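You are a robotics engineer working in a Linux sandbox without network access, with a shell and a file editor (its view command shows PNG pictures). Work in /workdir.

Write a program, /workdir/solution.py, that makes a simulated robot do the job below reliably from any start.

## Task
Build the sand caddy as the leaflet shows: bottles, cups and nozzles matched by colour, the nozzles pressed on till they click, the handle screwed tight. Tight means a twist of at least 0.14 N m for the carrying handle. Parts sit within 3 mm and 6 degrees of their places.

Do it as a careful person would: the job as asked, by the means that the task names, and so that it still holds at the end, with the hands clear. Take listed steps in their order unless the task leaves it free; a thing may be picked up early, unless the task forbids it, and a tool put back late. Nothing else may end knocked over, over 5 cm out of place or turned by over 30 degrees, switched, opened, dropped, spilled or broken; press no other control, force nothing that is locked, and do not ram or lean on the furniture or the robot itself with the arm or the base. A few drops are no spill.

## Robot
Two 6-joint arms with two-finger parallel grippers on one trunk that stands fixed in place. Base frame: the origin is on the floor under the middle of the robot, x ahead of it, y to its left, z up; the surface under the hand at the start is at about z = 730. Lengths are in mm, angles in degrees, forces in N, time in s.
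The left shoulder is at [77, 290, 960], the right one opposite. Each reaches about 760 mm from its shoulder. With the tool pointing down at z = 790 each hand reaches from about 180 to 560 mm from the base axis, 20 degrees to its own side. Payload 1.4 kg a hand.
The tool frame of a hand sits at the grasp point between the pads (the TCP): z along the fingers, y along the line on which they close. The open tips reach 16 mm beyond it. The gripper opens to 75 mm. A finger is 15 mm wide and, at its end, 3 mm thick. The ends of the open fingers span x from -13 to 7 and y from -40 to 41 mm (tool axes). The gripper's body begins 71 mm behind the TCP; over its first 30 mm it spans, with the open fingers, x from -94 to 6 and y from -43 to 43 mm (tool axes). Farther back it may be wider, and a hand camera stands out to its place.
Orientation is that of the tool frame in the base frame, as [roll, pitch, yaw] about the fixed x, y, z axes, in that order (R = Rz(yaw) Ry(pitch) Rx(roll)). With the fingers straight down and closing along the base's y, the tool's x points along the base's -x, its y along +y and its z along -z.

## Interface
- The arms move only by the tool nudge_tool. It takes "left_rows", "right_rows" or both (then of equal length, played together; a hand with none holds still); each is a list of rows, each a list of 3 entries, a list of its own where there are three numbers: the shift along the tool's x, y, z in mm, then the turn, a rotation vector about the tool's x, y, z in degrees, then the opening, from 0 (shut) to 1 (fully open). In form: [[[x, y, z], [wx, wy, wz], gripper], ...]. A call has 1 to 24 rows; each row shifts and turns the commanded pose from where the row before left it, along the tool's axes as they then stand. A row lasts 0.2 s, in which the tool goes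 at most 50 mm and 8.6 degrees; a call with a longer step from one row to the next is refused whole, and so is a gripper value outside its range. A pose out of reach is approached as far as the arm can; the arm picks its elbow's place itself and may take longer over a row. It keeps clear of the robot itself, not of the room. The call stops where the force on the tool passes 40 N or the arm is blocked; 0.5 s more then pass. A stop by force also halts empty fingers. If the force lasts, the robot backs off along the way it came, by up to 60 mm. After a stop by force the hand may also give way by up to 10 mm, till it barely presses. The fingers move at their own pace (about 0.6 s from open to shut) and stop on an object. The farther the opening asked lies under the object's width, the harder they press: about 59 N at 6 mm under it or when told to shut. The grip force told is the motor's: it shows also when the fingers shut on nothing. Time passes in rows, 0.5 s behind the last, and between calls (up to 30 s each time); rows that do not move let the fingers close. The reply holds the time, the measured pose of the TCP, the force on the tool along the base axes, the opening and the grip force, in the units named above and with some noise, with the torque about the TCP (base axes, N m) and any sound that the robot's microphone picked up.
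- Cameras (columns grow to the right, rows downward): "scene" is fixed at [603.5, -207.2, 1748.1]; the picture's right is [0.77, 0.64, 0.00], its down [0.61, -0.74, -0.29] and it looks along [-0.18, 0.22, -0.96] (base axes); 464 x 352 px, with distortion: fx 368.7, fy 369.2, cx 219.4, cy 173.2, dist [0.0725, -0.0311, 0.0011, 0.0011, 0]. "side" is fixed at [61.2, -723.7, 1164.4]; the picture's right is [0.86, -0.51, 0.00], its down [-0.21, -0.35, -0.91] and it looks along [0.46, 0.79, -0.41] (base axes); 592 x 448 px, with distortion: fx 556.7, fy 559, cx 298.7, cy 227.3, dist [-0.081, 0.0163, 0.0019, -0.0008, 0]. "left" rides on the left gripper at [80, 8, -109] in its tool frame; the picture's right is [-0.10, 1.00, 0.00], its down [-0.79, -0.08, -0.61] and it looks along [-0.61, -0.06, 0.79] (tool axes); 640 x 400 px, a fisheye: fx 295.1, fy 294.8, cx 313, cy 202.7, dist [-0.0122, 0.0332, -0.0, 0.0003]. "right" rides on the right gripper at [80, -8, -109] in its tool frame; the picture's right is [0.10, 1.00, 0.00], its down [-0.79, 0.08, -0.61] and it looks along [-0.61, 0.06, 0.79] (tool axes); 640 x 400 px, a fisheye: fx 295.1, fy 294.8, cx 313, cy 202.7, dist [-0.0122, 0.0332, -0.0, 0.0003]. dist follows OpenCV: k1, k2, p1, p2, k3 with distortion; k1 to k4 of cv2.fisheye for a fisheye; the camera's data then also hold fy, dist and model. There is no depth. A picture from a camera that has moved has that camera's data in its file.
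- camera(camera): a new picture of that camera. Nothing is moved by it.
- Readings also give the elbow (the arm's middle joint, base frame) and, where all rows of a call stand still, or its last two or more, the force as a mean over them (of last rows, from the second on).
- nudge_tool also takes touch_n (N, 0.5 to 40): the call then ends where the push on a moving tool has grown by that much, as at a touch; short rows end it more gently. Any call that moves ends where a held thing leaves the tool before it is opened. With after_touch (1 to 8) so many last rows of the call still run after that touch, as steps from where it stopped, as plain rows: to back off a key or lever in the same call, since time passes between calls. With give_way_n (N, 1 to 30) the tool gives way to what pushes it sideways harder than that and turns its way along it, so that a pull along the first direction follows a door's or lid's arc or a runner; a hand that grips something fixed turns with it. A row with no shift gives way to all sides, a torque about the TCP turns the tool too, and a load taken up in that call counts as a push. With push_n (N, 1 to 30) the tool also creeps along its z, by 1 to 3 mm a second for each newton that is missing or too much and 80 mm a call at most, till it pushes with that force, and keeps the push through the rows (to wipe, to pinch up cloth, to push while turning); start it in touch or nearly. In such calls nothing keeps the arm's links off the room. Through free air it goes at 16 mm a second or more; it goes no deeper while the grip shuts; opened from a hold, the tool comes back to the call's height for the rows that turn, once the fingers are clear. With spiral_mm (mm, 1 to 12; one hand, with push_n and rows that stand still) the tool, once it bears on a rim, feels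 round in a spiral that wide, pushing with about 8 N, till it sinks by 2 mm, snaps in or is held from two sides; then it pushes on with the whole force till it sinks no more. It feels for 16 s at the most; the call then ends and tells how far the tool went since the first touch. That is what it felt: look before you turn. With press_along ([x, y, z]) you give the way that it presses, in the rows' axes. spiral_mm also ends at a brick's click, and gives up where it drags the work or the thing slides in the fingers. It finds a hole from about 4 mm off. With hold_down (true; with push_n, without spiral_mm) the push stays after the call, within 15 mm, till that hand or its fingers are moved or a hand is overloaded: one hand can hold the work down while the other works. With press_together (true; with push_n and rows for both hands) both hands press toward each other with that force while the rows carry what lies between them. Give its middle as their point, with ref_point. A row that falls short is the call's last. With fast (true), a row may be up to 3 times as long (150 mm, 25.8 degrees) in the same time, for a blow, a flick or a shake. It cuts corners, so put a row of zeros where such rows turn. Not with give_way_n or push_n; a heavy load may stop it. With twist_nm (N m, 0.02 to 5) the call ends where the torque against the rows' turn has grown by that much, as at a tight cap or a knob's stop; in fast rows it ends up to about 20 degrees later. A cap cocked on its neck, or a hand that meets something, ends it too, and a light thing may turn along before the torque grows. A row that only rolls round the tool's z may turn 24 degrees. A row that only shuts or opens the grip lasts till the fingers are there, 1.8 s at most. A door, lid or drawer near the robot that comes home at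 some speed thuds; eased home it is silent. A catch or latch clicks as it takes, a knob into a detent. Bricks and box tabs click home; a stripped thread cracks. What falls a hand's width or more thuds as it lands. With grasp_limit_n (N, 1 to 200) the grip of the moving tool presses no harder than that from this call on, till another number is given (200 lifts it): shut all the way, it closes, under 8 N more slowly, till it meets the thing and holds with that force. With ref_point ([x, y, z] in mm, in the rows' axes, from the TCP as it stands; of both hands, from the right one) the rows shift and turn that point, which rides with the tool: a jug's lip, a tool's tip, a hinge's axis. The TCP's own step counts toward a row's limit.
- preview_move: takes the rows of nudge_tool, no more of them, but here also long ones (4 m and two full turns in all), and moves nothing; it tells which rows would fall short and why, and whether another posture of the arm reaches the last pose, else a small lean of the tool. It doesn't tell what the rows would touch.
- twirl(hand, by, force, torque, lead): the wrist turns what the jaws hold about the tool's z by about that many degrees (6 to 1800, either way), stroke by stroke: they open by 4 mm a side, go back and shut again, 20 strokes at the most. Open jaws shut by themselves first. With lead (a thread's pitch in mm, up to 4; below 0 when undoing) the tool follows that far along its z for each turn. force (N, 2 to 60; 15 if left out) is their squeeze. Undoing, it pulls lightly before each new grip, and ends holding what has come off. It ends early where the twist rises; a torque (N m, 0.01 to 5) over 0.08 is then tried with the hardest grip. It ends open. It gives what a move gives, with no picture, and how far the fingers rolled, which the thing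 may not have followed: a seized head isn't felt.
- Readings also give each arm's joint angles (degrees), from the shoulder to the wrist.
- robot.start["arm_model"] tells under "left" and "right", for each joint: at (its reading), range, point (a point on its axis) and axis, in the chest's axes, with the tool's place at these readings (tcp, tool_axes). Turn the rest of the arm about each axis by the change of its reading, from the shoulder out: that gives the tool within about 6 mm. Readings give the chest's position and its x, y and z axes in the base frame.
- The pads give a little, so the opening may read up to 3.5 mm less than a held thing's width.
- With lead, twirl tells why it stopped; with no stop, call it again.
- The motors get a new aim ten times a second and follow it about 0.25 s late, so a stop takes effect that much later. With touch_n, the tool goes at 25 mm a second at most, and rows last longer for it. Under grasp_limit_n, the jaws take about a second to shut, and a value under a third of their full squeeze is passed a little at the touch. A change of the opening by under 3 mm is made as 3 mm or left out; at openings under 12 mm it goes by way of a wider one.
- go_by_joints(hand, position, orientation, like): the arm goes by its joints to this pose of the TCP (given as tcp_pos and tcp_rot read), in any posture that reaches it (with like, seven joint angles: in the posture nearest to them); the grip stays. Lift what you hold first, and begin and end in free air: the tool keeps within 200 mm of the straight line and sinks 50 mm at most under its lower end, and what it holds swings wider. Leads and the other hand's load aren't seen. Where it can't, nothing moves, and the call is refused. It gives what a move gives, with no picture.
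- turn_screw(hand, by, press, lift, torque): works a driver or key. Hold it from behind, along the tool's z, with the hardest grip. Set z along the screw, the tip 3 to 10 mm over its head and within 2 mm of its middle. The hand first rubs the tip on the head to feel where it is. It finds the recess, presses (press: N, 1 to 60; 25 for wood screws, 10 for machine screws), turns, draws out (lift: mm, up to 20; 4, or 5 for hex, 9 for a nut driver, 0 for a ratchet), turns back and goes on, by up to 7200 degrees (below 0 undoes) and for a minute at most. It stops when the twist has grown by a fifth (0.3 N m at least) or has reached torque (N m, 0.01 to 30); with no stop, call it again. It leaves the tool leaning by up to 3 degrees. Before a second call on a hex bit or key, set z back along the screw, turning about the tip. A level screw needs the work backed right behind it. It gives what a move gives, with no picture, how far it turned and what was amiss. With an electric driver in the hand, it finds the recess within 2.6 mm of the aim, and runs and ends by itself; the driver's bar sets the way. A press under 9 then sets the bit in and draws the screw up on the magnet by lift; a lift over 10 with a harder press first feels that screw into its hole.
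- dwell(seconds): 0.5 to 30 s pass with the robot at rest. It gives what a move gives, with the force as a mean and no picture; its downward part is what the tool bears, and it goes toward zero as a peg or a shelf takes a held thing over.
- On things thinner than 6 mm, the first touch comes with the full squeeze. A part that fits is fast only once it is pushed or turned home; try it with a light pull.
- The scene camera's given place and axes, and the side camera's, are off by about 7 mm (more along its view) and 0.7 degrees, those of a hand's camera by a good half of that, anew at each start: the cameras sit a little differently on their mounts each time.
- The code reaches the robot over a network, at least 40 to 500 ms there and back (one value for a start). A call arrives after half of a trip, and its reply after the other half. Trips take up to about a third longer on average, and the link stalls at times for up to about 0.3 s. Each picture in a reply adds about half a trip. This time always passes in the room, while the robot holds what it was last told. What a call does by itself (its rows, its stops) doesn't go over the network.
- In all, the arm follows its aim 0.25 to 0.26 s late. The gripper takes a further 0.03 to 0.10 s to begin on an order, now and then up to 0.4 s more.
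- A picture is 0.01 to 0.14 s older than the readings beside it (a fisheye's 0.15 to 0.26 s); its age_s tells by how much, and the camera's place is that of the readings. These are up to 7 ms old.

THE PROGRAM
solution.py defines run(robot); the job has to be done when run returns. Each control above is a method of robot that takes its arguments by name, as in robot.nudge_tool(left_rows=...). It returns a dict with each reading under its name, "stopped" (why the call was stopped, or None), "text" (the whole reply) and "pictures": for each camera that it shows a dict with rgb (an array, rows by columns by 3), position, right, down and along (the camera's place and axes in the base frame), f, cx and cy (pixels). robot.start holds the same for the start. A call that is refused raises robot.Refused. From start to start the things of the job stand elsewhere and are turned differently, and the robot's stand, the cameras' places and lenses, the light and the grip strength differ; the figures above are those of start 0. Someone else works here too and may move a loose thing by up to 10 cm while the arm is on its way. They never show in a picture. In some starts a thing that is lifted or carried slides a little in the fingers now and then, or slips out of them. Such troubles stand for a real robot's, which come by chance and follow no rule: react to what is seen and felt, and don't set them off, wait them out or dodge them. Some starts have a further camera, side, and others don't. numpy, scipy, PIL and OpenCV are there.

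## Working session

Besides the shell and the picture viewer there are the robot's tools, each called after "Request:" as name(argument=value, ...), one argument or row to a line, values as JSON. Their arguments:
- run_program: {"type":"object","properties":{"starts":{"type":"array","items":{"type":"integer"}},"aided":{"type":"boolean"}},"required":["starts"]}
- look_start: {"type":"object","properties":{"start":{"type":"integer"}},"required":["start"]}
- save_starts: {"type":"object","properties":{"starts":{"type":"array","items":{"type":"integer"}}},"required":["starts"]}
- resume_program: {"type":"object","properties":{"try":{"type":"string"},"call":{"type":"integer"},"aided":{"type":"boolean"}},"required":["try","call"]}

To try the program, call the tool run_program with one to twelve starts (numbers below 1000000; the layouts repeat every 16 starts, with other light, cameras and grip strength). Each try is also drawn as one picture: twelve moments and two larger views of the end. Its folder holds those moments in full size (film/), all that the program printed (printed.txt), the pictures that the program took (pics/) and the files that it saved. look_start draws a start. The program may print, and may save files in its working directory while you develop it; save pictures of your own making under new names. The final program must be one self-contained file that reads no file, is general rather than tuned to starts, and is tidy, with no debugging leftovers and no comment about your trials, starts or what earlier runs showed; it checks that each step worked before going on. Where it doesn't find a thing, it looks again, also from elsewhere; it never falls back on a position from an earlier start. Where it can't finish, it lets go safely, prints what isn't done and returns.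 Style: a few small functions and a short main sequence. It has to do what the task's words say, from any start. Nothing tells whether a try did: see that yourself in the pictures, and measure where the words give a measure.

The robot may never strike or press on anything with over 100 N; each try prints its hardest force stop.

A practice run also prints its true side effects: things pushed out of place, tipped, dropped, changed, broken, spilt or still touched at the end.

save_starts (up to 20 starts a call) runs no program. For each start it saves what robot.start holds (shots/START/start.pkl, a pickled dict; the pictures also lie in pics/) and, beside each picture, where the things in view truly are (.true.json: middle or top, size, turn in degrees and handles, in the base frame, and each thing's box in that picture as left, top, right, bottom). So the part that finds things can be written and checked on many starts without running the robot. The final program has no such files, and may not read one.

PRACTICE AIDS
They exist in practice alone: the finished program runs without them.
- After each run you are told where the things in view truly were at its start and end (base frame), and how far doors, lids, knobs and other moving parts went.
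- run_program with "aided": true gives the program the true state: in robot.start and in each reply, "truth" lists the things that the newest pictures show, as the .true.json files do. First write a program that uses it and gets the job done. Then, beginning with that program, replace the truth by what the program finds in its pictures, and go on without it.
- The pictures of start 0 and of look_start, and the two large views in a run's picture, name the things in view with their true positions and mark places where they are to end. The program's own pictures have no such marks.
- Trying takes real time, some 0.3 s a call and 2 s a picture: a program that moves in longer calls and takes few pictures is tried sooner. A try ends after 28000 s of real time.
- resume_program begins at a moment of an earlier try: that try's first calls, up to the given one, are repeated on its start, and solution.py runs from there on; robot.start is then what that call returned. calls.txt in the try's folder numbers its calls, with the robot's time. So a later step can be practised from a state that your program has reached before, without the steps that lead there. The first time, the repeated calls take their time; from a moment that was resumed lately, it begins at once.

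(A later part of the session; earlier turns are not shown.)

```bash
cd /workdir && ls && cmp core.py core_v7.py && cat solution.py && wc -l src/*.py
```

```text
__pycache__
build.py
cal0.pkl
cal1.pkl
cal_004_start12.pkl
cal_004_start8.pkl
chaos.py
check.py
core.py
core_v7.py
dbg.py
dev.py
dev.txt
devlib.py
dip.py
dump.py
e1.py
e2.py
edit.py
exp1.py
exp10.py
exp11.py
exp12.py
exp14.py
exp15.py
exp2.py
exp3.py
exp4.py
exp5.py
exp6.py
exp7.py
exp8.py
exp9.py
exp_strip.py
finger.pkl
full.py
geo.py
kin.py
lowers.py
mont.py
mover.py
offline.py
peek.py
pics
probe.py
runs
shots
slipres.py
slipres.txt
solution.py
solution_full_stub.py
src
src_v1
src_v2
src_v3
src_v4
src_v5
src_v6
start0
t1.py
t10.py
t11.py
t12.py
t13.py
t14.py
t15.py
t16.py
t17.py
t18.py
t19.py
t2.py
t20.py
t21.py
t22.py
t23.py
t24.py
t25.py
t26.py
t27.py
t28.py
t29.py
t3.py
t30.py
t31.py
t32.py
t33.py
t34.py
t35.py
t35b.py
t35c.py
t36.py
t37.py
t4.py
t40.py
t41.py
t42.py
t43.py
t44.py
t45.py
t46.py
t47.py
t48.py
t49.py
t5.py
t50.py
t51.py
t6.py
t7.py
t8.py
t9.py
twists.py
vis0.py
vis1.py
import sys; sys.path.insert(0,'/workdir'); from full import run
  212 src/a_geometry.py
  224 src/b_vision.py
  225 src/c_arm.py
  189 src/d_scene.py
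  227 src/e_handling.py
  309 src/f_task.py
 1386 total
```

```bash
cd /workdir && cat src/a_geometry.py src/b_vision.py
```

```text
"""Build the sand caddy: bottles into their cups, nozzles onto the bottles, the handle onto the stud.

Every part is a turned shape whose outline is fitted to the hand cameras' pictures. The same fits
calibrate the arms, whose true poses differ from their readings. Lengths are in mm, angles in degrees.
"""
from contextlib import suppress

import cv2
import numpy as np
from numpy.linalg import inv, norm
from scipy.ndimage import gaussian_filter1d
from scipy.spatial.transform import Rotation

COLOURS = ["red", "yellow", "green", "blue", "purple"]  # the cups, anticlockwise
TABLE = 730.0
CUP_RING, CUP_FLOOR, CUP_RIM = 56.0, 14.0, 31.4
STUD_TOP, COLLAR_TOP, COLLAR_WIDTH, THREAD = 34.0, 20.0, 22.0, 4.0
SHOULDER, BOTTLE_TOP, HANDLE_TOP = 68.2, 77.0, 157.0
UP = np.array([0.0, 0.0, 1.0])


class Failure(Exception):
    """A step that could not be done."""


# ---------------------------------------------------------------- rigid motions

def pose(turn=(0, 0, 0), at=(0, 0, 0)):
    """A 4x4 pose from a rotation (vector or matrix) and a place."""
    turn = np.asarray(turn, float)
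    result = np.eye(4)
    result[:3, :3] = turn if turn.ndim == 2 else cv2.Rodrigues(np.radians(turn))[0]
    result[:3, 3] = at
    return result


def step(change):
    """The pose of a shift and a rotation vector, given as six numbers."""
    return pose(change[3:], change[:3])


def change(motion):
    """The six numbers of a pose: the reverse of step."""
    return np.r_[motion[:3, 3], Rotation.from_matrix(motion[:3, :3]).as_rotvec(degrees=True)]


def apply(motion, points):
    return np.asarray(points, float) @ motion[:3, :3].T + motion[:3, 3]


def shifted(start, by):
    return pose(at=by) @ start


def between(start, goal, part):
    return start @ step(change(inv(start) @ goal) * part)


def lean_of(upright):
    """How far a pose's z axis is from the vertical."""
    return np.degrees(np.arccos(np.clip(upright[2, 2], -1, 1)))


def pointing(heading, tilt, at=(0, 0, 0)):
    """A tool pose whose fingers point down, tilted forward along the heading."""
    return pose((0, 0, heading), at) @ pose((0, 180 - tilt, 0))


def heading_of(tool):
    return np.degrees(np.arctan2(-tool[0, 1], tool[1, 1]))


def block(low, high, spacing=16):
    """A grid of points that fills a box."""
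    axes = [np.linspace(a, b, int((b - a) / spacing) + 2) for a, b in zip(low, high)]
    return np.stack(np.meshgrid(*axes), -1).reshape(-1, 3)


# ---------------------------------------------------------------- the parts

class Lathe:
    """A turned surface, from profile points (radius, height, paint of the face that starts there)."""

    def __init__(self, *profile):
        self.points = np.array([point[:2] for point in profile], float)
        self.paints = np.array([point[2] for point in profile[:-1]], "U12")
        self.start, self.run = self.points[:-1], np.diff(self.points, axis=0)
        self.run[self.run[:, 1] == 0, 1] = 0.01
        self.middle = UP * (self.points[:, 1].min() + self.points[:, 1].max()) / 2
        self.reach = norm(self.points - self.middle[1:], axis=1).max()

    def hit(self, eye, rays):
        """For each ray, the distance (in ray lengths) to the surface and the paint there."""
        slope = np.where(np.abs(rays[:, 2:]) < 1e-6, 1e-6, rays[:, 2:])
        near, span = (self.start[:, 1] - eye[2]) / slope, self.run[:, 1] / slope
        p, q = eye[:2] + near[..., None] * rays[:, None, :2], span[..., None] * rays[:, None, :2]
        a = (q * q).sum(2) - self.run[:, 0] ** 2
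        b = (p * q).sum(2) - self.start[:, 0] * self.run[:, 0]
        c = (p * p).sum(2) - self.start[:, 0] ** 2
        with np.errstate(all="ignore"):
            root = np.sqrt(b * b - a * c)
            along = np.stack([(root - b) / a, (-root - b) / a])
            depth = near + along * span
            depth = np.where((along >= 0) & (along <= 1) & (depth > 0), depth, np.inf).min(0)
        return depth.min(1), self.paints[depth.argmin(1)]

    def lines(self, eye, spacing):
        """Points and tangents on every line that may show as an edge from the eye."""
        points, tangents = [], []
        facing = np.arctan2(eye[1], eye[0])
        for radius, height in self.points[self.points[:, 0] > 0]:
            angle = facing + np.linspace(0, 2 * np.pi, int(2 * np.pi * radius / spacing) + 4, endpoint=False)
            points.append(np.c_[radius * np.cos(angle), radius * np.sin(angle), np.full(len(angle), height)])
            tangents.append(np.c_[-np.sin(angle), np.cos(angle), 0 * angle])
        for (radius, height), (widen, rise) in zip(self.start, self.run):
            count = int(abs(rise) / spacing * norm(eye[:2]) / norm(eye - UP * height))
            cosine = (radius + widen / rise * (eye[2] - height)) / (norm(eye[:2]) + 1e-9)
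            if count and abs(cosine) < 1:
                for angle in facing + np.arccos(cosine) * np.array([-1, 1]):
                    out = np.array([np.cos(angle), np.sin(angle), 0])
                    line = widen * out + rise * UP
                    points.append(radius * out + height * UP + np.outer((np.arange(count) + 0.5) / count, line))
                    tangents.append(np.tile(line / norm(line), (count, 1)))
        return np.vstack(points), np.vstack(tangents)


class Thing:
    """A part of the caddy. Its place is relative to its carrier: a hand, another part or (None) the room."""

    def __init__(self, kind, colour, surfaces, lying=None):
        self.kind, self.surfaces, self.profile = kind, surfaces, surfaces[0][0].points
        self.colour, self.name = colour, f"{colour} {kind}" if colour in COLOURS else kind
        self.paint = f"{colour} sand" if kind == "bottle" else colour
        self.radius, self.height = self.profile.max(0)
        self.width = COLLAR_WIDTH if kind == "foot" else 2 * self.radius  # where the fingers take it
        self.lying, self.upset = lying, False  # its lean when it lies, and whether it may have fallen over
        self.carrier, self.place, self.berth = None, None, None  # a berth is a point on the table where it is worked on
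        self.base, self.home, self.entry = None, None, None  # what it goes on, its place there, how deep it goes on

    @property
    def pose(self):
        return self.place if self.carrier is None else self.carrier.pose @ self.place

    @property
    def middle(self):
        return apply(self.pose, UP * self.height / 2)

    @property
    def seat(self):
        return (self.base.pose @ self.home)[:3, 3]

    @property
    def is_on(self):
        return self.base is not None and self.carrier is self.base

    def put(self, where, carrier=None):
        self.carrier, self.place = carrier, where if carrier is None else inv(carrier.pose) @ where

    def stances(self, headings):
        """The leans and headings in which it has to be looked for."""
        return [(0, 0)] + [(self.lying, heading) for heading in headings if self.upset]

    def resting(self, point, lean=0, heading=0, floor=TABLE + 3):
        """Its pose when it touches the floor with its middle over a point, leaning along a heading."""
        turn = pose((0, 0, heading)) @ pose((0, lean, 0))
        lowest = (self.profile @ [-abs(turn[2, 0]), turn[2, 2]]).min()
        return shifted(turn, (*(point[:2] - turn[:2, 2] * self.height / 2), floor - lowest))


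def cup_place(colour):
    """The middle of a cup's floor on the foot."""
    angle = np.radians(72 * COLOURS.index(colour))
    return pose(at=(CUP_RING * np.cos(angle), CUP_RING * np.sin(angle), CUP_FLOOR))


def make_foot():
    rim = CUP_RIM - CUP_FLOOR
    cups = [(Lathe((21.05, 0, c), (21.05, rim, c), (17.75, rim, c), (17.75, 0, c)), cup_place(c)) for c in COLOURS]
    disc = Lathe((85, 0, "plain"), (85, CUP_FLOOR, "plain"), (11, CUP_FLOOR, "plain"), (11, COLLAR_TOP, "plain"),
                 (4, COLLAR_TOP, "plain"), (4, STUD_TOP, "plain"), (0, STUD_TOP, ""))
    return Thing("foot", None, [(disc, pose()), *cups])


def make_bottle(c):
    sand = f"{c} sand"
    shape = Lathe((0, 0, sand), (15.5, 0, sand), (16.4, 1, sand), (16.4, 59.6, "white"), (17, 63, "white"), (13, SHOULDER, "white"),
                  (9, SHOULDER, "white"), (9, 75, "white"), (7, BOTTLE_TOP, "white"), (0, BOTTLE_TOP, ""))
    return Thing("bottle", c, [(shape, pose())], 90)


def make_nozzle(c):
    shape = Lathe((0, 0, c), (12.3, 0, c), (12.3, 11.7, c), (11, 13.2, c), (5.95, 13.2, c), (2.1, 31, c), (0, 31, ""))
    return Thing("nozzle", c, [(shape, pose())], 90)


def make_handle():
    shape = Lathe((0, 0, "plain"), (11, 0, "plain"), (11, 14, "plain"), (10.5, 14, "wood"), (7.4, 29, "wood"), (7.4, 121, "wood"),
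                  (11, 129, "wood"), (17, 133, "wood"), (17, 152, "wood"), (12, HANDLE_TOP, "wood"), (0, HANDLE_TOP, ""))
    return Thing("handle", "wood", [(shape, pose())], 87.4)


def make_parts():
    """The foot, and the parts that go on it in the leaflet's order."""
    foot, handle = make_foot(), make_handle()
    bottles, nozzles = [make_bottle(c) for c in COLOURS[::-1]], [make_nozzle(c) for c in COLOURS[::-1]]
    for bottle, nozzle in zip(bottles, nozzles):
        bottle.base, bottle.home, bottle.entry = foot, cup_place(bottle.colour), CUP_RIM - CUP_FLOOR
        nozzle.base, nozzle.home, nozzle.entry = bottle, pose(at=UP * SHOULDER), BOTTLE_TOP - SHOULDER
    handle.base, handle.home, handle.entry = foot, pose(at=UP * COLLAR_TOP), STUD_TOP - COLLAR_TOP
    return foot, bottles, nozzles, handle


# ---------------------------------------------------------------- pictures

# paint: its direction in the plane of log(red / green) and log(blue / green), the tolerance, the least strength
PAINTS = {"red": (0, 22, 0.3), "yellow": (-82, 11, 0.5), "green": (-140, 29, 0.25), "blue": (120, 24, 0.22),
          "purple": (62, 24, 0.25), "wood": (-57, 18, 0.25), "red sand": (-3, 22, 0.2), "yellow sand": (-79, 12, 0.3),
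          "green sand": (-138, 26, 0.16), "blue sand": (107, 24, 0.13), "purple sand": (58, 20, 0.15)}
# a finger's outline in tool axes (y counts from its pad): down the outer side, round the tip, up the pad's far edge
FINGER = np.array([[8.39, 22.18, -54.76], [8.0, 8.73, -21.36], [7.75, 6.21, -14.6], [7.26, 2.62, 7.92], [7.6, 1.26, 12.3],
                   [4.9, 0, 15.02], [-5.29, 0, 15.23], [-17.5, 0, 1.72], [-32.47, 0, -22.28], [-49.64, 0, -47.31]])


def chroma(rgb):
    logs = np.log(np.maximum(rgb, 0) + 6)
    return logs[..., 0] - logs[..., 1], logs[..., 2] - logs[..., 1]


def likeness(rgb, paint):
    """How much colours look like a paint, from 0 to 1."""
    red, blue = chroma(rgb)
    hue, tolerance, strength = PAINTS[paint]
    off = (np.degrees(np.arctan2(blue, red)) - hue + 180) % 360 - 180
    return np.clip(2 - 1.2 * np.abs(off) / tolerance, 0, 1) * np.clip(2 * np.hypot(red, blue) / strength - 1, 0, 1)


def bounds(inner, outer, paint):
    """How much the colours on the two sides of an edge look like the border of a paint, from 0 to 1."""
    inside, outside = (red + 1j * blue for red, blue in (chroma(inner), chroma(outer)))
    if paint == "finger":
        return np.clip((105 - inner.max(2)) / 25, 0, 1) * (outer.sum(2) > 1.2 * inner.sum(2))
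    if paint == "wood":
        return likeness(inner, paint)
    if paint == "white":
        return np.clip(2.5 - abs(inside) / 0.07, 0, 1) * np.clip(0.5 + abs(outside) / 0.3, 0, 1)
    if paint.endswith("sand"):  # a bottle's glossy wall takes on some of the colour behind it
        hue, _, strength = PAINTS[paint]
        pure = 2.4 * strength * np.exp(1j * np.radians(hue))
        share = (inside - outside) * np.conj(pure - outside) / (abs(pure - outside) + 0.05) / abs(pure)
        tinted = np.clip(8 * (inside / pure).real, 0, 1) * np.clip(4 - 4 * (outside / pure).real, 0, 1)
        return tinted * np.clip(5 * share.real - 0.5, 0, 1) * np.clip(3 - abs(np.angle(share, deg=True)) / 15, 0, 1)
    as_strong = np.clip(2 * abs(outside) / (abs(inside) + 1e-6) - 0.6, 0, 1)
    return likeness(inner, paint) * (1 - 0.9 * likeness(outer, paint) * as_strong)


def balanced(rgb):
    """The picture without its colour cast, judged by its grey things."""
    sample = cv2.GaussianBlur(rgb, (0, 0), 1.5)[::3, ::3].reshape(-1, 3)
    tints = np.stack(chroma(sample[(sample.max(1) > 30) & (sample.max(1) < 245)]), 1)
    cast = np.zeros(2)
    for window in (0.2, 0.14, 0.1, 0.07, 0.07):
        grey = tints[norm(tints - cast, axis=1) < window]
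        cast = grey.mean(0) if len(grey) else cast
    return rgb / np.exp([cast[0], 0, cast[1]]).astype(np.float32)


class Picture:
    """A hand camera's picture. Points and rays are in the camera's frame."""

    def __init__(self, data):
        self.rgb = balanced(np.asarray(data["rgb"], np.float32))
        self.focal, self.centre = np.array([data["f"], data["fy"]]), np.array([data["cx"], data["cy"]])
        self.lens = np.array(data["dist"], float)
        self.clear = np.zeros(self.rgb.shape[:2], np.uint8)
        cv2.circle(self.clear, tuple(int(c) for c in self.centre), int(1.12 * self.focal[0]), 1, -1)
        self.clear[:4] = self.clear[-4:] = self.clear[:, :4] = self.clear[:, -4:] = 0

    def pixels(self, points):
        out = np.maximum(norm(points[..., :2], axis=-1), 1e-9)
        angle = np.arctan2(out, points[..., 2])
        bent = angle * np.polyval([*self.lens[::-1], 1], angle * angle)
        return points[..., :2] * (bent / out)[..., None] * self.focal + self.centre

    def ray(self, pixel):
        flat = (np.asarray(pixel) - self.centre) / self.focal
        angles = np.linspace(0, 1.5, 300)
        angle = np.interp(norm(flat), angles * np.polyval([*self.lens[::-1], 1], angles ** 2), angles)
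        return np.r_[flat / (norm(flat) + 1e-9) * np.sin(angle), np.cos(angle)]

    def sample(self, pixels, image=None):
        """The picture's (or another layer's) values at a grid of pixels."""
        pixels = pixels.astype(np.float32)
        return cv2.remap(self.rgb if image is None else image, pixels[..., 0], pixels[..., 1], cv2.INTER_LINEAR)

    def shows(self, pixels):
        return self.sample(pixels[None], self.clear)[0] > 0 if len(pixels) else np.zeros(0, bool)

    def hide_gripper(self, tool, opening):
        body = [[8, y, -60] for y in (-70, -35, 0, 35, 70)] + [[30, y, -110] for y in (70, 0, -70)]
        finger = np.vstack([[8, 32, -64], FINGER, [-85, 0, -62], [8, 0, -75]]) + [0, opening / 2, 0]
        for corners in (np.array(body), finger, finger * [1, -1, 1]):
            shape = self.pixels(apply(tool, corners)).round().astype(np.int32)
            cv2.fillPoly(self.clear, [shape], 0)
            cv2.polylines(self.clear, [shape], True, 0, 5)

    def blobs(self, paint):
        """The middles and areas of the patches of a paint, largest first."""
        mask = (likeness(cv2.GaussianBlur(self.rgb, (0, 0), 1), paint) > 0.7).astype(np.uint8) & self.clear
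        _, _, stats, middles = cv2.connectedComponentsWithStats(mask)
        found = sorted(zip(middles[1:], stats[1:, cv2.CC_STAT_AREA]), key=lambda blob: -blob[1])
        return [blob for blob in found if blob[1] >= 15]

    def edges(self, pixels, normals, paints, reach):
        """How far along each normal the edge of its paint lies, and how clear that edge is (0 to 1)."""
        offsets = np.arange(-round(reach) - 4, round(reach) + 4.01, 0.5)
        line = pixels[:, None] + offsets[:, None] * normals[:, None]
        across = normals[:, None, ::-1] * [1, -1]
        colours = sum(self.sample(line + side * across) for side in (-1, 0, 1)) / 3
        vivid = colours - 0.6 * colours.mean(2, keepdims=True)
        slope = 2 * norm(gaussian_filter1d(vivid, 1.6, axis=1, order=1, mode="nearest"), axis=2)
        smooth = gaussian_filter1d(colours, 1.5, axis=1, mode="nearest")
        inner, outer = smooth[:, 4:-12], smooth[:, 13:-3]
        fitting = np.zeros(inner.shape[:2])
        for paint in set(paints):
            fitting[paints == paint] = bounds(inner[paints == paint], outer[paints == paint], paint)
        before, here, after, offsets = slope[:, 7:-9], slope[:, 8:-8], slope[:, 9:-7], offsets[8:-8]
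        score = np.sqrt(here) * fitting * (here >= before) * (here > after) * (1 - 0.4 * (offsets / reach) ** 2)
        best = np.arange(len(score)), score.argmax(1)
        finer = 0.25 * (before - after)[best] / np.minimum((before - 2 * here + after)[best], -1e-6)
        found = (score[best] > 0) & (fitting[best] > 0.4) & (here[best] > 2.5)
        return np.where(found, offsets[best[1]] + finer, 0), found * np.clip(here[best] / 8, 0, 1)


def sand_colour(picture, bottle):
    """The colour of the sand in a bottle at a pose, allowing for the ground that its wall mirrors; None if hidden."""
    eye, tints = inv(bottle)[:3, 3], []
    for radius, heights, arc in ((16.4, (53, 55, 57), 0.8), (32, (0,), 1.8)):
        angles = np.arctan2(eye[1], eye[0]) + np.linspace(-arc, arc, 11)
        pixels = picture.pixels(apply(bottle, [(radius * np.cos(a), radius * np.sin(a), z) for a in angles for z in heights]))
        if picture.shows(pixels).mean() < 0.4:
            return None
        tints.append(complex(*chroma(np.median(picture.sample(pixels[None])[0, picture.shows(pixels)], axis=0))))
    return max(COLOURS, key=lambda c: ((tints[0] - 0.4 * tints[1]) * np.exp(-1j * np.radians(PAINTS[f"{c} sand"][0]))).real)


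def cast(scene, rays):
    """What rays from the camera meet in a scene {thing: pose}: its number in the scene, the paint and the depth."""
    who, paints, depths = np.full(len(rays), -1), np.full(len(rays), "", "U12"), np.full(len(rays), np.inf)
    for number, (thing, where) in enumerate(scene.items()):
        for lathe, offset in thing.surfaces:
            near = np.flatnonzero(norm(np.cross(rays, apply(where @ offset, lathe.middle)), axis=1)
                                  < lathe.reach * norm(rays, axis=1))
            if len(near):
                back = inv(where @ offset)
                depth, paint = lathe.hit(back[:3, 3], rays[near] @ back[:3, :3].T)
                first = depth < depths[near]
                who[near[first]], paints[near[first]], depths[near[first]] = number, paint[first], depth[first]
    return who, paints, depths


def outline(picture, scene, thing):
    """The visible borders of a thing's paints: points (in its frame), their pixels' outward normals, the paints."""
    where, number = scene[thing], list(scene).index(thing)
    points, tangents = [], []
    for lathe, offset in thing.surfaces:
        if set(lathe.paints) != {"plain"}:
            on, along = lathe.lines(inv(where @ offset)[:3, 3], np.clip(norm(where[:3, 3]) / 110, 1.2, 4))
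            points.append(apply(offset, on))
            tangents.append(along @ (where @ offset)[:3, :3].T)
    points, tangents = np.vstack(points), np.vstack(tangents)
    seen = apply(where, points)
    side = np.cross(seen, tangents)
    side /= norm(side, axis=1, keepdims=True) + 1e-9
    (who_a, paint_a, depth_a), (who_b, paint_b, depth_b) = cast(scene, seen - 0.03 * side), cast(scene, seen + 0.03 * side)
    own_a = (who_a == number) & (paint_a != "plain") & (np.abs(depth_a - 1) < 0.03)
    own_b = (who_b == number) & (paint_b != "plain") & (np.abs(depth_b - 1) < 0.03)
    own_a &= ~(own_b & (paint_a == "white"))
    pixels = picture.pixels(seen)
    normals = (picture.pixels(seen + 0.1 * tangents) - pixels)[:, ::-1] * [1, -1]
    normals /= norm(normals, axis=1, keepdims=True) + 1e-12
    outward = ((picture.pixels(seen + 0.1 * side) - pixels) * normals).sum(1) * np.where(own_a, 1, -1)
    differ = paint_a.astype("U3") != paint_b.astype("U3")  # a cup and the sand of its colour look too much alike
    keep = differ & (own_a | own_b) & picture.shows(pixels)
    return points[keep], (normals * np.sign(outward)[:, None])[keep], np.where(own_a, paint_a, paint_b)[keep]


def fit(picture, borders, locate, mean, covariance, reaches):
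    """Find the unknowns that lay borders on the picture's edges.

    borders(x) lists groups of (points, normals, paints); locate(x) gives each group's pose in the camera's frame.
    Returns the unknowns, their covariance and, for each group, how many points show and how many lie on an edge.
    """
    x, prior = mean.copy(), inv(covariance)
    for reach in reaches:
        groups = borders(x)
        normals, paints = np.vstack([group[1] for group in groups]), np.concatenate([group[2] for group in groups])
        if not len(paints):
            return mean, covariance, [(0, 0)] * len(groups)

        def pixels(at):
            return picture.pixels(np.vstack([apply(where, group[0]) for where, group in zip(locate(at), groups)]))

        here = pixels(x)
        offsets, clarity = picture.edges(here, normals, paints, reach)
        slopes = np.array([((pixels(x + 0.01 * unit) - here) * normals).sum(1) / 0.01 for unit in np.eye(len(x))]).T
        move = np.zeros(len(x))
        for scale in reach * np.array([1, 0.5, 0.3, 0.3]):
            weights = clarity / (1 + ((slopes @ move - offsets) / scale) ** 2) ** 2 / (1.5 * scale) ** 2
            information = slopes.T @ (slopes * weights[:, None]) + prior
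            move = np.linalg.solve(information, slopes.T @ (weights * offsets) + prior @ (mean - x))
        x = x + move
    on_edge = (clarity > 0) & (np.abs(slopes @ move - offsets) < 1.1)
    parts = np.split(on_edge, np.cumsum([len(group[0]) for group in groups])[:-1])
    return x, inv(information), [(len(part), int(part.sum())) for part in parts]


def find_mount(picture, mount, opening):
    """The camera's true pose in the tool's frame, from the fingers' outline in its picture."""
    ends = FINGER + [0, opening / 2, 0]
    points = np.linspace(ends[:-1], ends[1:], 15)[1::2].reshape(-1, 3)
    tangents = np.tile(np.diff(ends, axis=0), (7, 1))
    points, tangents = np.vstack([points, points * [1, -1, 1]]), np.vstack([tangents, tangents * [-1, 1, -1]])

    def locate(x):
        return [inv(mount @ step(x))]

    def borders(x):
        seen, further = (picture.pixels(apply(locate(x)[0], points + part * tangents)) for part in (0, 0.01))
        normals = (further - seen)[:, ::-1] * [-1, 1]
        return [(points, normals / norm(normals, axis=1, keepdims=True), np.full(len(points), "finger"))]

    spread = np.diag(np.square([2, 2, 5, 0.3, 0.3, 0.3]))
    x, _, [(shown, matched)] = fit(picture, borders, locate, np.zeros(6), spread, (22, 16, 12, 8, 5, 3, 2, 2))
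    return mount @ step(x), matched / shown
```

```bash
cd /workdir && cat src/c_arm.py src/d_scene.py
```

```text
# ---------------------------------------------------------------- the arms

JOINTS = [0, 1, 3, 4, 5, 6]
FRICTION = np.array([0.27, 0.8, 0.65, 0.5, 0.45, 0.38])  # how far a moving joint trails its command
STIFFNESS = np.radians([80, 80, 80, 11, 11, 11])  # N m for a degree of trailing
PLAY = np.array([0.15, 0, 0, 0, 0.08, 0.08])  # how far a link trails its motor
# an arm's unknown errors: its base's pose, its joints' zeros, its sag, its hand's pose, and the hand's passing error
BASE, ZEROS, SAG, HAND, PASSING = slice(0, 6), slice(6, 12), slice(12, 15), slice(15, 21), slice(21, 27)
ERROR_SPREAD = np.array([15, 15, 4, 0.6, 0.8, 3, 0.1, 0.8, 0.8, 3, 2, 1.5, 0.3, 0.2, 0.3,
                         0.7, 0.5, 0.7, 0.2, 0.25, 0.2, 0.4, 0.5, 0.4, 0.1, 0.1, 0.1])
GIVE = 0.15  # mm that the hand gives, unread, for a newton
ELBOW_BEND = 38  # the least bend at which the elbow still steers well
STAND_FRONT, STAND_TOP, BASE_RADIUS = 168, 900, 70  # the hand has to stay before or above the robot's stand, off its base
TRAYS_FRONT, TRAYS_TOP = 345, TABLE + 19  # and, but for its fingers, before or above the trays
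# the hand's rails, motor, camera and camera boom
HAND_BULK = np.vstack([block((-94, -75, -95), (8, 75, -62)), block((-90, -45, -240), (0, 45, -95), 25),
                       block((62, -26, -128), (98, 26, -92)), block((0, -10, -130), (62, 10, -110))])


class Arm:
    """One arm: its kinematics, its calibration against the pictures, and its moves."""

    def __init__(self, robot, side, things):
        self.robot, self.side, self.things = robot, side, things
        start, model = robot.start, robot.start["arm_model"][side]
        chest = pose(Rotation.from_matrix(np.transpose(start["chest axes"])).as_matrix(), start["chest position"])
        self.zero, self.limits = np.array(model["at"])[JOINTS], np.array(model["range"])[JOINTS]
        self.points = apply(chest, model["point"])[JOINTS]
        self.axes = np.array(model["axis"])[JOINTS] @ chest[:3, :3].T
        self.axes /= norm(self.axes, axis=1, keepdims=True)
        self.home = chest @ pose(Rotation.from_matrix(np.transpose(model["tool_axes"])).as_matrix(), model["tcp"])
        self.base = self.points[0]
        self.errors, self.doubt = np.zeros(len(ERROR_SPREAD)), np.diag(ERROR_SPREAD ** 2)
        self.motors = self.links = self.zero
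        self.trim, self.clicked, self.other, self.views_taken = np.zeros(6), False, None, 0
        self.read(start)
        self.command, self.grip = self.motors, 1.0
        camera = start["pictures"][side]
        axes = Rotation.from_matrix(np.transpose([camera["right"], camera["down"], camera["along"]])).as_matrix()
        self.mount = inv(self.chain(self.motors)[0]) @ pose(axes, camera["position"])

    def chain(self, angles):
        """The tool's pose at these joint angles, with each joint's axis and point."""
        link, axes, points = np.eye(4), [], []
        for axis, point, angle in zip(self.axes, self.points, angles - self.zero):
            axes.append(link[:3, :3] @ axis)
            points.append(apply(link, point))
            turn = pose(axis * angle)
            turn[:3, 3] = point - turn[:3, :3] @ point
            link = link @ turn
        return link @ self.home, np.array(axes), np.array(points)

    def jacobian(self, angles):
        """The tool's shift (mm) and turn for a radian of each joint."""
        tool, axes, points = self.chain(angles)
        return np.vstack([np.cross(axes, tool[:3, 3] - points).T, axes.T])

    def true(self, links, errors=None):
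        """Where the hand truly is when its links are at these angles."""
        errors = self.errors if errors is None else errors
        upper, fore, wrist = np.radians(np.cumsum(links[1:4]))
        sag = np.r_[0, errors[SAG] * [np.sin(upper), np.sin(fore), np.sin(wrist)], 0, 0]
        stand = pose(errors[BASE][3:], self.base + errors[BASE][:3]) @ pose(at=-self.base)
        return stand @ self.chain(links + errors[ZEROS] + sag)[0] @ step(errors[HAND] + errors[PASSING])

    @property
    def pose(self):
        return self.true(self.links)

    @property
    def load(self):
        return next((thing for thing in self.things if thing.carrier is self), None)

    def grips(self, thing):
        return abs(self.opening - thing.width) < 5

    def solve(self, goal, near=None, model=None):
        """The joint angles that put the hand at a pose."""
        angles, weights = self.links if near is None else near, np.array([1, 1, 1, 200, 200, 200])
        for _ in range(30):
            tool = (model or self.true)(angles)
            miss = np.r_[goal[:3, 3] - tool[:3, 3], np.radians(change(goal @ inv(tool))[3:])] * weights
            if np.abs(miss).max() < 0.02:
                return angles
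            slopes = self.jacobian(angles) * weights[:, None]
            turn = np.degrees(np.linalg.solve(slopes.T @ slopes + 20 * np.eye(6), slopes.T @ miss))
            angles = np.clip(angles + turn * min(1, 25 / np.abs(turn).max()), *self.limits.T)
        raise Failure(f"the {self.side} hand can't reach {goal[:3, 3].round()}")

    def reaches(self, goal):
        """Whether the hand can work at a pose: with travel left in its joints, and clear of its stand and the trays."""
        try:
            angles = self.solve(goal)
        except Failure:
            return False
        if angles[2] < ELBOW_BEND or np.abs(self.limits - angles[:, None]).min() < 2:
            return False
        (x, _, z), read = apply(goal, HAND_BULK).T, apply(self.chain(angles)[0], HAND_BULK)
        off_stand = (read[:, 0] > STAND_FRONT) | (read[:, 2] > STAND_TOP)
        off_base = norm((read - self.base)[:, :2], axis=1) > BASE_RADIUS
        return (off_stand & off_base & (z > np.where(x > TRAYS_FRONT, TRAYS_TOP, TABLE + 4))).all()

    def may_go(self, *goals):
        """Ask the robot whether it would go through some poses."""
        tools = [self.chain(angles)[0] for angles in (self.command, *map(self.solve, goals))]
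        rows = [change(inv(here) @ there).tolist() for here, there in zip(tools, tools[1:])]
        reply = self.robot.preview_move(**{f"{self.side}_rows": [[row[:3], row[3:], self.grip] for row in rows]})
        return "fall short" not in reply["text"]

    def read(self, reply):
        side = self.side
        tool = pose(Rotation.from_euler("xyz", reply[f"{side}_tcp_rot"], degrees=True).as_matrix(), reply[f"{side}_tcp_pos"])
        self.motors = np.array(reply[f"{side}_joint angles"])[JOINTS]
        with suppress(Failure):  # the tool's pose is told more finely than the angles
            self.motors = self.solve(tool, self.motors, lambda angles: self.chain(angles)[0])
        self.links = np.clip(self.links, self.motors - PLAY, self.motors + PLAY)
        self.opening, self.squeeze = reply[f"{side}_opening"], reply[f"{side}_grasp_force"]
        self.force, self.torque = np.array(reply[f"{side}_wrist_force"]), np.array(reply[f"{side}_torque"])
        self.clicked |= "snap" in reply["text"] or "click" in reply["text"]

    def send(self, commands, rest=2, **options):
        """Play joint commands, one a row, and then rest for some rows. Tells whether they ran without a stop."""
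        tools, rows = [self.chain(angles)[0] for angles in [self.command, *commands]], []
        gripped = self.load and self.grips(self.load)
        for here, there in zip(tools, tools[1:]):
            whole = change(inv(here) @ there)
            count = int(max(norm(whole[:3]) / 48, norm(whole[3:]) / 8.4)) + 1
            for index in range(count):
                row = change(inv(between(here, there, index / count)) @ between(here, there, (index + 1) / count))
                rows.append([row[:3].tolist(), row[3:].tolist(), self.grip])
        rows += [[[0, 0, 0], [0, 0, 0], self.grip]] * rest
        for first in range(0, len(rows), 24):
            reply = self.robot.nudge_tool(**{f"{self.side}_rows": rows[first:first + 24]}, **options)
            self.read(reply)
            stopped = reply["stopped"] or "out of reach" in reply["text"]
            if stopped:
                self.anchor()
                break
        else:
            self.command = commands[-1] if commands else self.command
        if gripped and not self.grips(self.load):
            raise Failure(f"the {self.load.name} has slipped")
        return not stopped

    def anchor(self):
        """Command the pose that the arm is in: that takes all push out of it, and makes its command known."""
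        tool, self.command = self.chain(self.motors)[0], self.motors
        angles = Rotation.from_matrix(tool[:3, :3]).as_euler("xyz", degrees=True)
        with suppress(self.robot.Refused):
            self.read(self.robot.go_by_joints(hand=self.side, position=tool[:3, 3].tolist(), orientation=angles.tolist()))

    def follow(self, path, rest=2, **options):
        """Take the hand through true poses, one a row, each joint led by as much as its friction holds it back."""
        links, commands = self.links, []
        lead = np.clip(self.command - links - self.trim, -1.5 * FRICTION - PLAY, 1.5 * FRICTION + PLAY)
        for goal in path:
            ahead = self.solve(goal, links)
            lead = lead + (np.sign(ahead - links) * (FRICTION + PLAY) - lead) * (1 - np.exp(-np.abs(ahead - links) / 0.7))
            self.trim = self.trim * np.exp(-norm(ahead - links) / 25)
            commands.append(ahead + lead + self.trim)
            links = ahead
        return self.send(commands, rest, **options)

    def lead_for(self, force, point):
        """How far the command must lead the joints to press with a force at a point (in the tool's frame)."""
        here = apply(self.pose, point)
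        slopes = np.array([apply(self.true(self.links + 0.1 * unit), point) - here for unit in np.eye(6)]) / np.radians(0.1)
        return slopes @ force / 1000 / STIFFNESS

    def glide(self, *goals, pace=30, rest=2, **options):
        """Move in straight lines through true poses, at so many mm a row."""
        path = [self.pose]
        for goal in goals:
            start, whole = path[-1], change(inv(path[-1]) @ goal)
            count = int(max(norm(whole[:3]) / pace, norm(whole[3:]) / 6.5)) + 1
            path += [between(start, goal, (index + 1) / count) for index in range(count)]
        return self.follow(path[1:], rest, **options)

    def settle(self, goal, point=(0, 0, 0), within=1.5):
        """Correct till a point (in the tool's frame) is that near to where the goal pose has it, trimming joints that hang."""
        for _ in range(4):
            if norm((apply(self.pose, point) - apply(goal, point)) * [1, 1, 0.6]) > within:
                before = self.solve(goal) - self.links
                self.glide(goal, pace=12, rest=1)
                miss = self.solve(goal) - self.links
                self.trim = self.trim + np.clip(0.5 * miss, -0.4, 0.4) * (miss * before > 0.6 * before ** 2)

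    def set_opening(self, width, **options):
        self.grip = float(np.clip(width / 75, 0, 1))
        self.send([], rest=2, **options)

    def picture(self):
        """A picture from the hand's camera, once the arm has come to rest."""
        for _ in range(5):
            before = self.pose
            self.send([], rest=1)
            if norm(change(inv(before) @ self.pose)) < 1:
                break
        picture = Picture(self.robot.camera(camera=self.side)["pictures"][self.side])
        picture.hide_gripper(inv(self.mount), self.opening)
        return picture

    def bearing(self, point):
        return np.degrees(np.arctan2(point[1] - self.base[1], point[0] - self.base[0]))

    def within_reach(self, goal):
        """The pose, moved toward the arm's base, up, or away from the base as far as it has to be."""
        inward = (self.base - goal[:3, 3]) * [1, 1, 0]
        for distance in range(0, 200, 8):
            for way in (inward / norm(inward), UP, -inward / norm(inward)):
                if self.reaches(shifted(goal, way * distance)):
                    return shifted(goal, way * distance)
        raise Failure(f"the {self.side} hand can't get near {goal[:3, 3].round()}")

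    def calibrate_mount(self):
        for attempt in range(3):
            picture = Picture((self.robot.camera(camera=self.side) if attempt else self.robot.start)["pictures"][self.side])
            mount, match = find_mount(picture, self.mount, self.opening)
            if match > 0.6:
                self.mount = mount
                return
            self.glide(shifted(self.pose, (-15, 0, 15)))
        raise Failure(f"the {self.side} camera doesn't show its fingers")


# ---------------------------------------------------------------- seeing where things are

# how far a thing may be from where it is thought to be: shifts and turns (a carried thing's in its own axes)
STILL = (0, 0, 0, 0, 0, 0)
RESTING, LYING = (2, 2, 0.5, 0, 0, 0), (2, 2, 1, 1, 1, 4)
ROUGH, LYING_ROUGH = (12, 12, 2, 0, 0, 0), (12, 12, 2, 3, 3, 20)
FOOT_RESTING, FOOT_ROUGH = (1.5, 1.5, 0, 0, 0, 1), (12, 12, 0, 0, 0, 8)
SEATED, HELD, SLID = (0.8, 0.8, 0, 0, 0, 0), (2, 0.5, 1, 1, 2, 0), (5, 1, 5, 2, 8, 0)
# what counts as seen: the least number of border points, and the share of them that has to lie on edges
SEEN = {"foot": (100, 0.55), "bottle": (55, 0.42), "nozzle": (25, 0.6), "handle": (70, 0.55)}
NEAR, FAR = (6, 4, 2.5, 2), (16, 11, 7, 4, 2.5, 2)  # how many pixels an edge is sought from its border, round by round
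NEAR_EDGE = 170  # where the table begins


class Sighting:
    """One picture fitted with the arm's errors and the places of some things ({thing: spread}) as unknowns.

    The first of these things is the one sought; with a guess, the fit takes it from that place.
    """

    def __init__(self, arm, picture, loose, reaches=NEAR, guess=None):
        self.arm, self.sought = arm, next(iter(loose))
        self.loose = {thing: np.flatnonzero(spread) for thing, spread in loose.items()}
        self.before = {thing: thing.place for thing in arm.things if thing.place is not None}
        if guess is not None:
            self.before[self.sought] = guess
        spreads = np.concatenate([np.array(spread, float)[self.loose[thing]] for thing, spread in loose.items()])
        mean = np.r_[arm.errors, 0 * spreads]
        covariance = np.diag(np.r_[0 * arm.errors, spreads ** 2])
        covariance[:len(arm.errors), :len(arm.errors)] = arm.doubt
        mean[PASSING] = covariance[PASSING] = covariance[:, PASSING] = 0
        covariance[PASSING, PASSING] = np.diag(ERROR_SPREAD[PASSING] ** 2)

        def borders(x):
            scene = dict(zip(self.before, self.in_camera(x, self.before)))
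            return [outline(picture, scene, thing) for thing in loose]

        self.x, self.covariance, counts = fit(picture, borders, lambda x: self.in_camera(x, loose), mean, covariance, reaches)
        self.match = {thing: matched / max(shown, SEEN[thing.kind][0]) for thing, (shown, matched) in zip(loose, counts)}
        if guess is not None and self.sought.kind == "bottle" and self.sought.carrier is None:
            self.match[self.sought] *= sand_colour(picture, *self.in_camera(self.x, [self.sought])) == self.sought.colour
        self.score, self.support = self.match[self.sought], counts[0][1]

    def places(self, x):
        places, first = dict(self.before), len(self.arm.errors)
        for thing, free in self.loose.items():
            move = np.zeros(6)
            move[free] = x[first:first + len(free)]
            middle = places[thing] @ pose(at=UP * thing.height / 2)
            axes = middle if thing.carrier else pose(at=middle[:3, 3])
            places[thing], first = axes @ step(move) @ inv(axes) @ places[thing], first + len(free)
        return places

    def in_camera(self, x, things):
        hand, places = self.arm.true(self.arm.links, x[:len(self.arm.errors)]), self.places(x)

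        def where(thing):
            if not isinstance(thing, Thing):
                return hand if thing is self.arm else pose() if thing is None else thing.pose
            return where(thing.carrier) @ places[thing]

        back = inv(hand @ self.arm.mount)
        return [back @ where(thing) for thing in things]

    def sees(self, thing):
        return self.match[thing] > SEEN[thing.kind][1]

    def accept(self):
        """Take over the fit if it shows the thing sought. Tells whether it does."""
        if self.sees(self.sought):
            count, places = len(self.arm.errors), self.places(self.x)
            for thing in self.loose:
                thing.place = places[thing]
            self.arm.errors, self.arm.doubt = self.x[:count], self.covariance[:count, :count]
        return self.sees(self.sought)


def best_of(sightings):
    return max(sightings, key=lambda sighting: sighting.score)


def look(arm, loose, reaches=NEAR):
    return Sighting(arm, arm.picture(), loose, reaches).accept()


def on_plane(arm, picture, pixel, height):
    """Where a pixel's ray meets a level plane; None if that is not on the table's reachable part."""
    camera = arm.pose @ arm.mount
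    ray = camera[:3, :3] @ picture.ray(pixel)
    if ray[2] > -0.1:
        return None
    point = camera[:3, 3] + ray * (height - camera[2, 3]) / ray[2]
    return point if NEAR_EDGE < point[0] < 680 else None


def guess_foot(arm, picture, height):
    """The foot's pose from the ring of coloured patches at a height above the table, or None."""
    spots = {colour: [point[:2] for point in (on_plane(arm, picture, middle, TABLE + height) for middle, _ in picture.blobs(colour)[:8])
                      if point is not None] for colour in COLOURS}
    cups = {colour: complex(*cup_place(colour)[:2, 3]) for colour in COLOURS}
    spots = [(cups[colour], complex(*spot)) for colour in COLOURS for spot in spots[colour]]
    best = []
    for cup_a, spot_a in spots:
        for cup_b, spot_b in spots:
            if cup_a != cup_b and abs(abs(spot_b - spot_a) / abs(cup_b - cup_a) - 1) < 0.2:
                turn = (spot_b - spot_a) / (cup_b - cup_a)
                agree = [(cup, spot) for cup, spot in spots if abs(spot_a + (cup - cup_a) * turn - spot) < 17]
                best = max(best, agree, key=lambda pairs: len({cup for cup, _ in pairs}))
    if len({cup for cup, _ in best}) < 4:
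        return None
    cups, spots = np.array(best).T
    turn = np.angle(np.vdot(cups - cups.mean(), spots - spots.mean()))
    middle = spots.mean() - cups.mean() * np.exp(1j * turn)
    return pose((0, 0, np.degrees(turn)), (middle.real, middle.imag, TABLE))


def far_limit(lean):
    """How far ahead the hands can take a thing that stands, or one that lies."""
    return 570 if lean else 610


def colour_patches(arm, picture, thing):
    """Poses in which a thing may stand or, if it is upset, lie: judged by the patches of its colour."""
    poses = []
    for middle, _ in picture.blobs(thing.paint)[:8]:
        for lean, heading in thing.stances(range(0, 360, 30)):
            point = on_plane(arm, picture, middle, TABLE + (thing.radius if lean else 0.4 * thing.height))
            if point is not None and point[0] < far_limit(lean) and norm(point - arm.pose[:3, 3]) < 400:
                rest = thing.resting(point, lean, heading)
                poses.append(shifted(rest, rest[:3, 2] * [1, 1, 0] * thing.height / 6))  # its colour is near its bottom
    return poses


def shaft_edges(arm, picture, handle):
    """Poses in which the handle may stand or, if it is upset, lie: judged by the contrast along both its sides."""
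    back, heights, found = inv(arm.pose @ arm.mount), np.linspace(20, 145, 10)[:, None], []
    radii = np.interp(heights, handle.profile[:, 1], handle.profile[:, 0])
    grid = block((NEAR_EDGE, -300, 0), (far_limit(0), 300, 0), 4)[::2] + arm.pose[:3, 3] * [0, 1, 0]
    for lean, heading in handle.stances(range(0, 360, 7)):
        rest, points = handle.resting(np.zeros(2), lean, heading), grid[grid[:, 0] < far_limit(lean)]
        middles = apply(back, points[:, None] + apply(rest, heights * UP)).astype(np.float32)
        across = np.cross(middles, (back @ rest)[:3, 2].astype(np.float32))
        across /= norm(across, axis=2, keepdims=True)
        score = 1
        for side in (-1, 1):
            inner, outer = (picture.pixels(middles + np.float32(side * (radii + by)) * across) for by in (-3, 3))
            shown = picture.sample(inner, picture.clear) & picture.sample(outer, picture.clear)
            inner, outer = picture.sample(inner), picture.sample(outer)
            score = score * (np.minimum(norm(inner - outer, axis=2), 30) * likeness(inner, "wood") * shown).mean(1)
        for _ in range(3):
            found.append((score.max(), shifted(rest, points[score.argmax()])))
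            score = score * (norm(points - points[score.argmax()], axis=1) > 25)
    return [guess for _, guess in found[:3] + sorted(found[3:], key=lambda pair: -pair[0])[:10]]


def lies(place):
    return lean_of(place) > 45


def spot(arm, picture, thing, thorough=False):
    """Place a loose thing by a picture: where it was, or else anywhere. Tells whether it shows.

    A lying thing can have a standing one's outline, so a thorough look weighs all poses, the known one favoured.
    """
    sightings = []
    if thing.place is not None:
        sightings.append(Sighting(arm, picture, {thing: LYING if lies(thing.place) else RESTING}, FAR))
        if sightings[0].sees(thing):
            sightings[0].score += 0.1
            if not thorough or sightings[0].score > 1:
                return sightings[0].accept()
    others = [other for other in arm.things if other is not thing and other.place is not None]
    guesses = [guess for guess in (shaft_edges if thing.kind == "handle" else colour_patches)(arm, picture, thing)
               if all(norm((other.middle - apply(guess, UP * thing.height / 2))[:2]) > other.radius for other in others)]
    if thing.upset and thing.base in others:
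        guesses.append(thing.base.pose @ thing.home)
    sightings += [Sighting(arm, picture, {thing: LYING_ROUGH if lies(guess) else ROUGH}, FAR, guess) for guess in guesses]
    return bool(sightings) and best_of(sightings).accept()


def survey(arm, wanted):
    """Place the wanted things, and the other loose parts in view, by a new picture. Returns the ones that show."""
    picture, back = arm.picture(), inv(arm.pose @ arm.mount)
    loose = [thing for thing in arm.things if thing.base and thing.carrier is None]
    in_view = [thing for thing in loose if thing.place is not None and thing not in wanted
               and picture.shows(picture.pixels(apply(back, [thing.middle])))[0] and norm(apply(back, thing.middle)) < 400]
    return [thing for thing in [*wanted, *in_view] if spot(arm, picture, thing, thing.upset and thing in wanted)]
```

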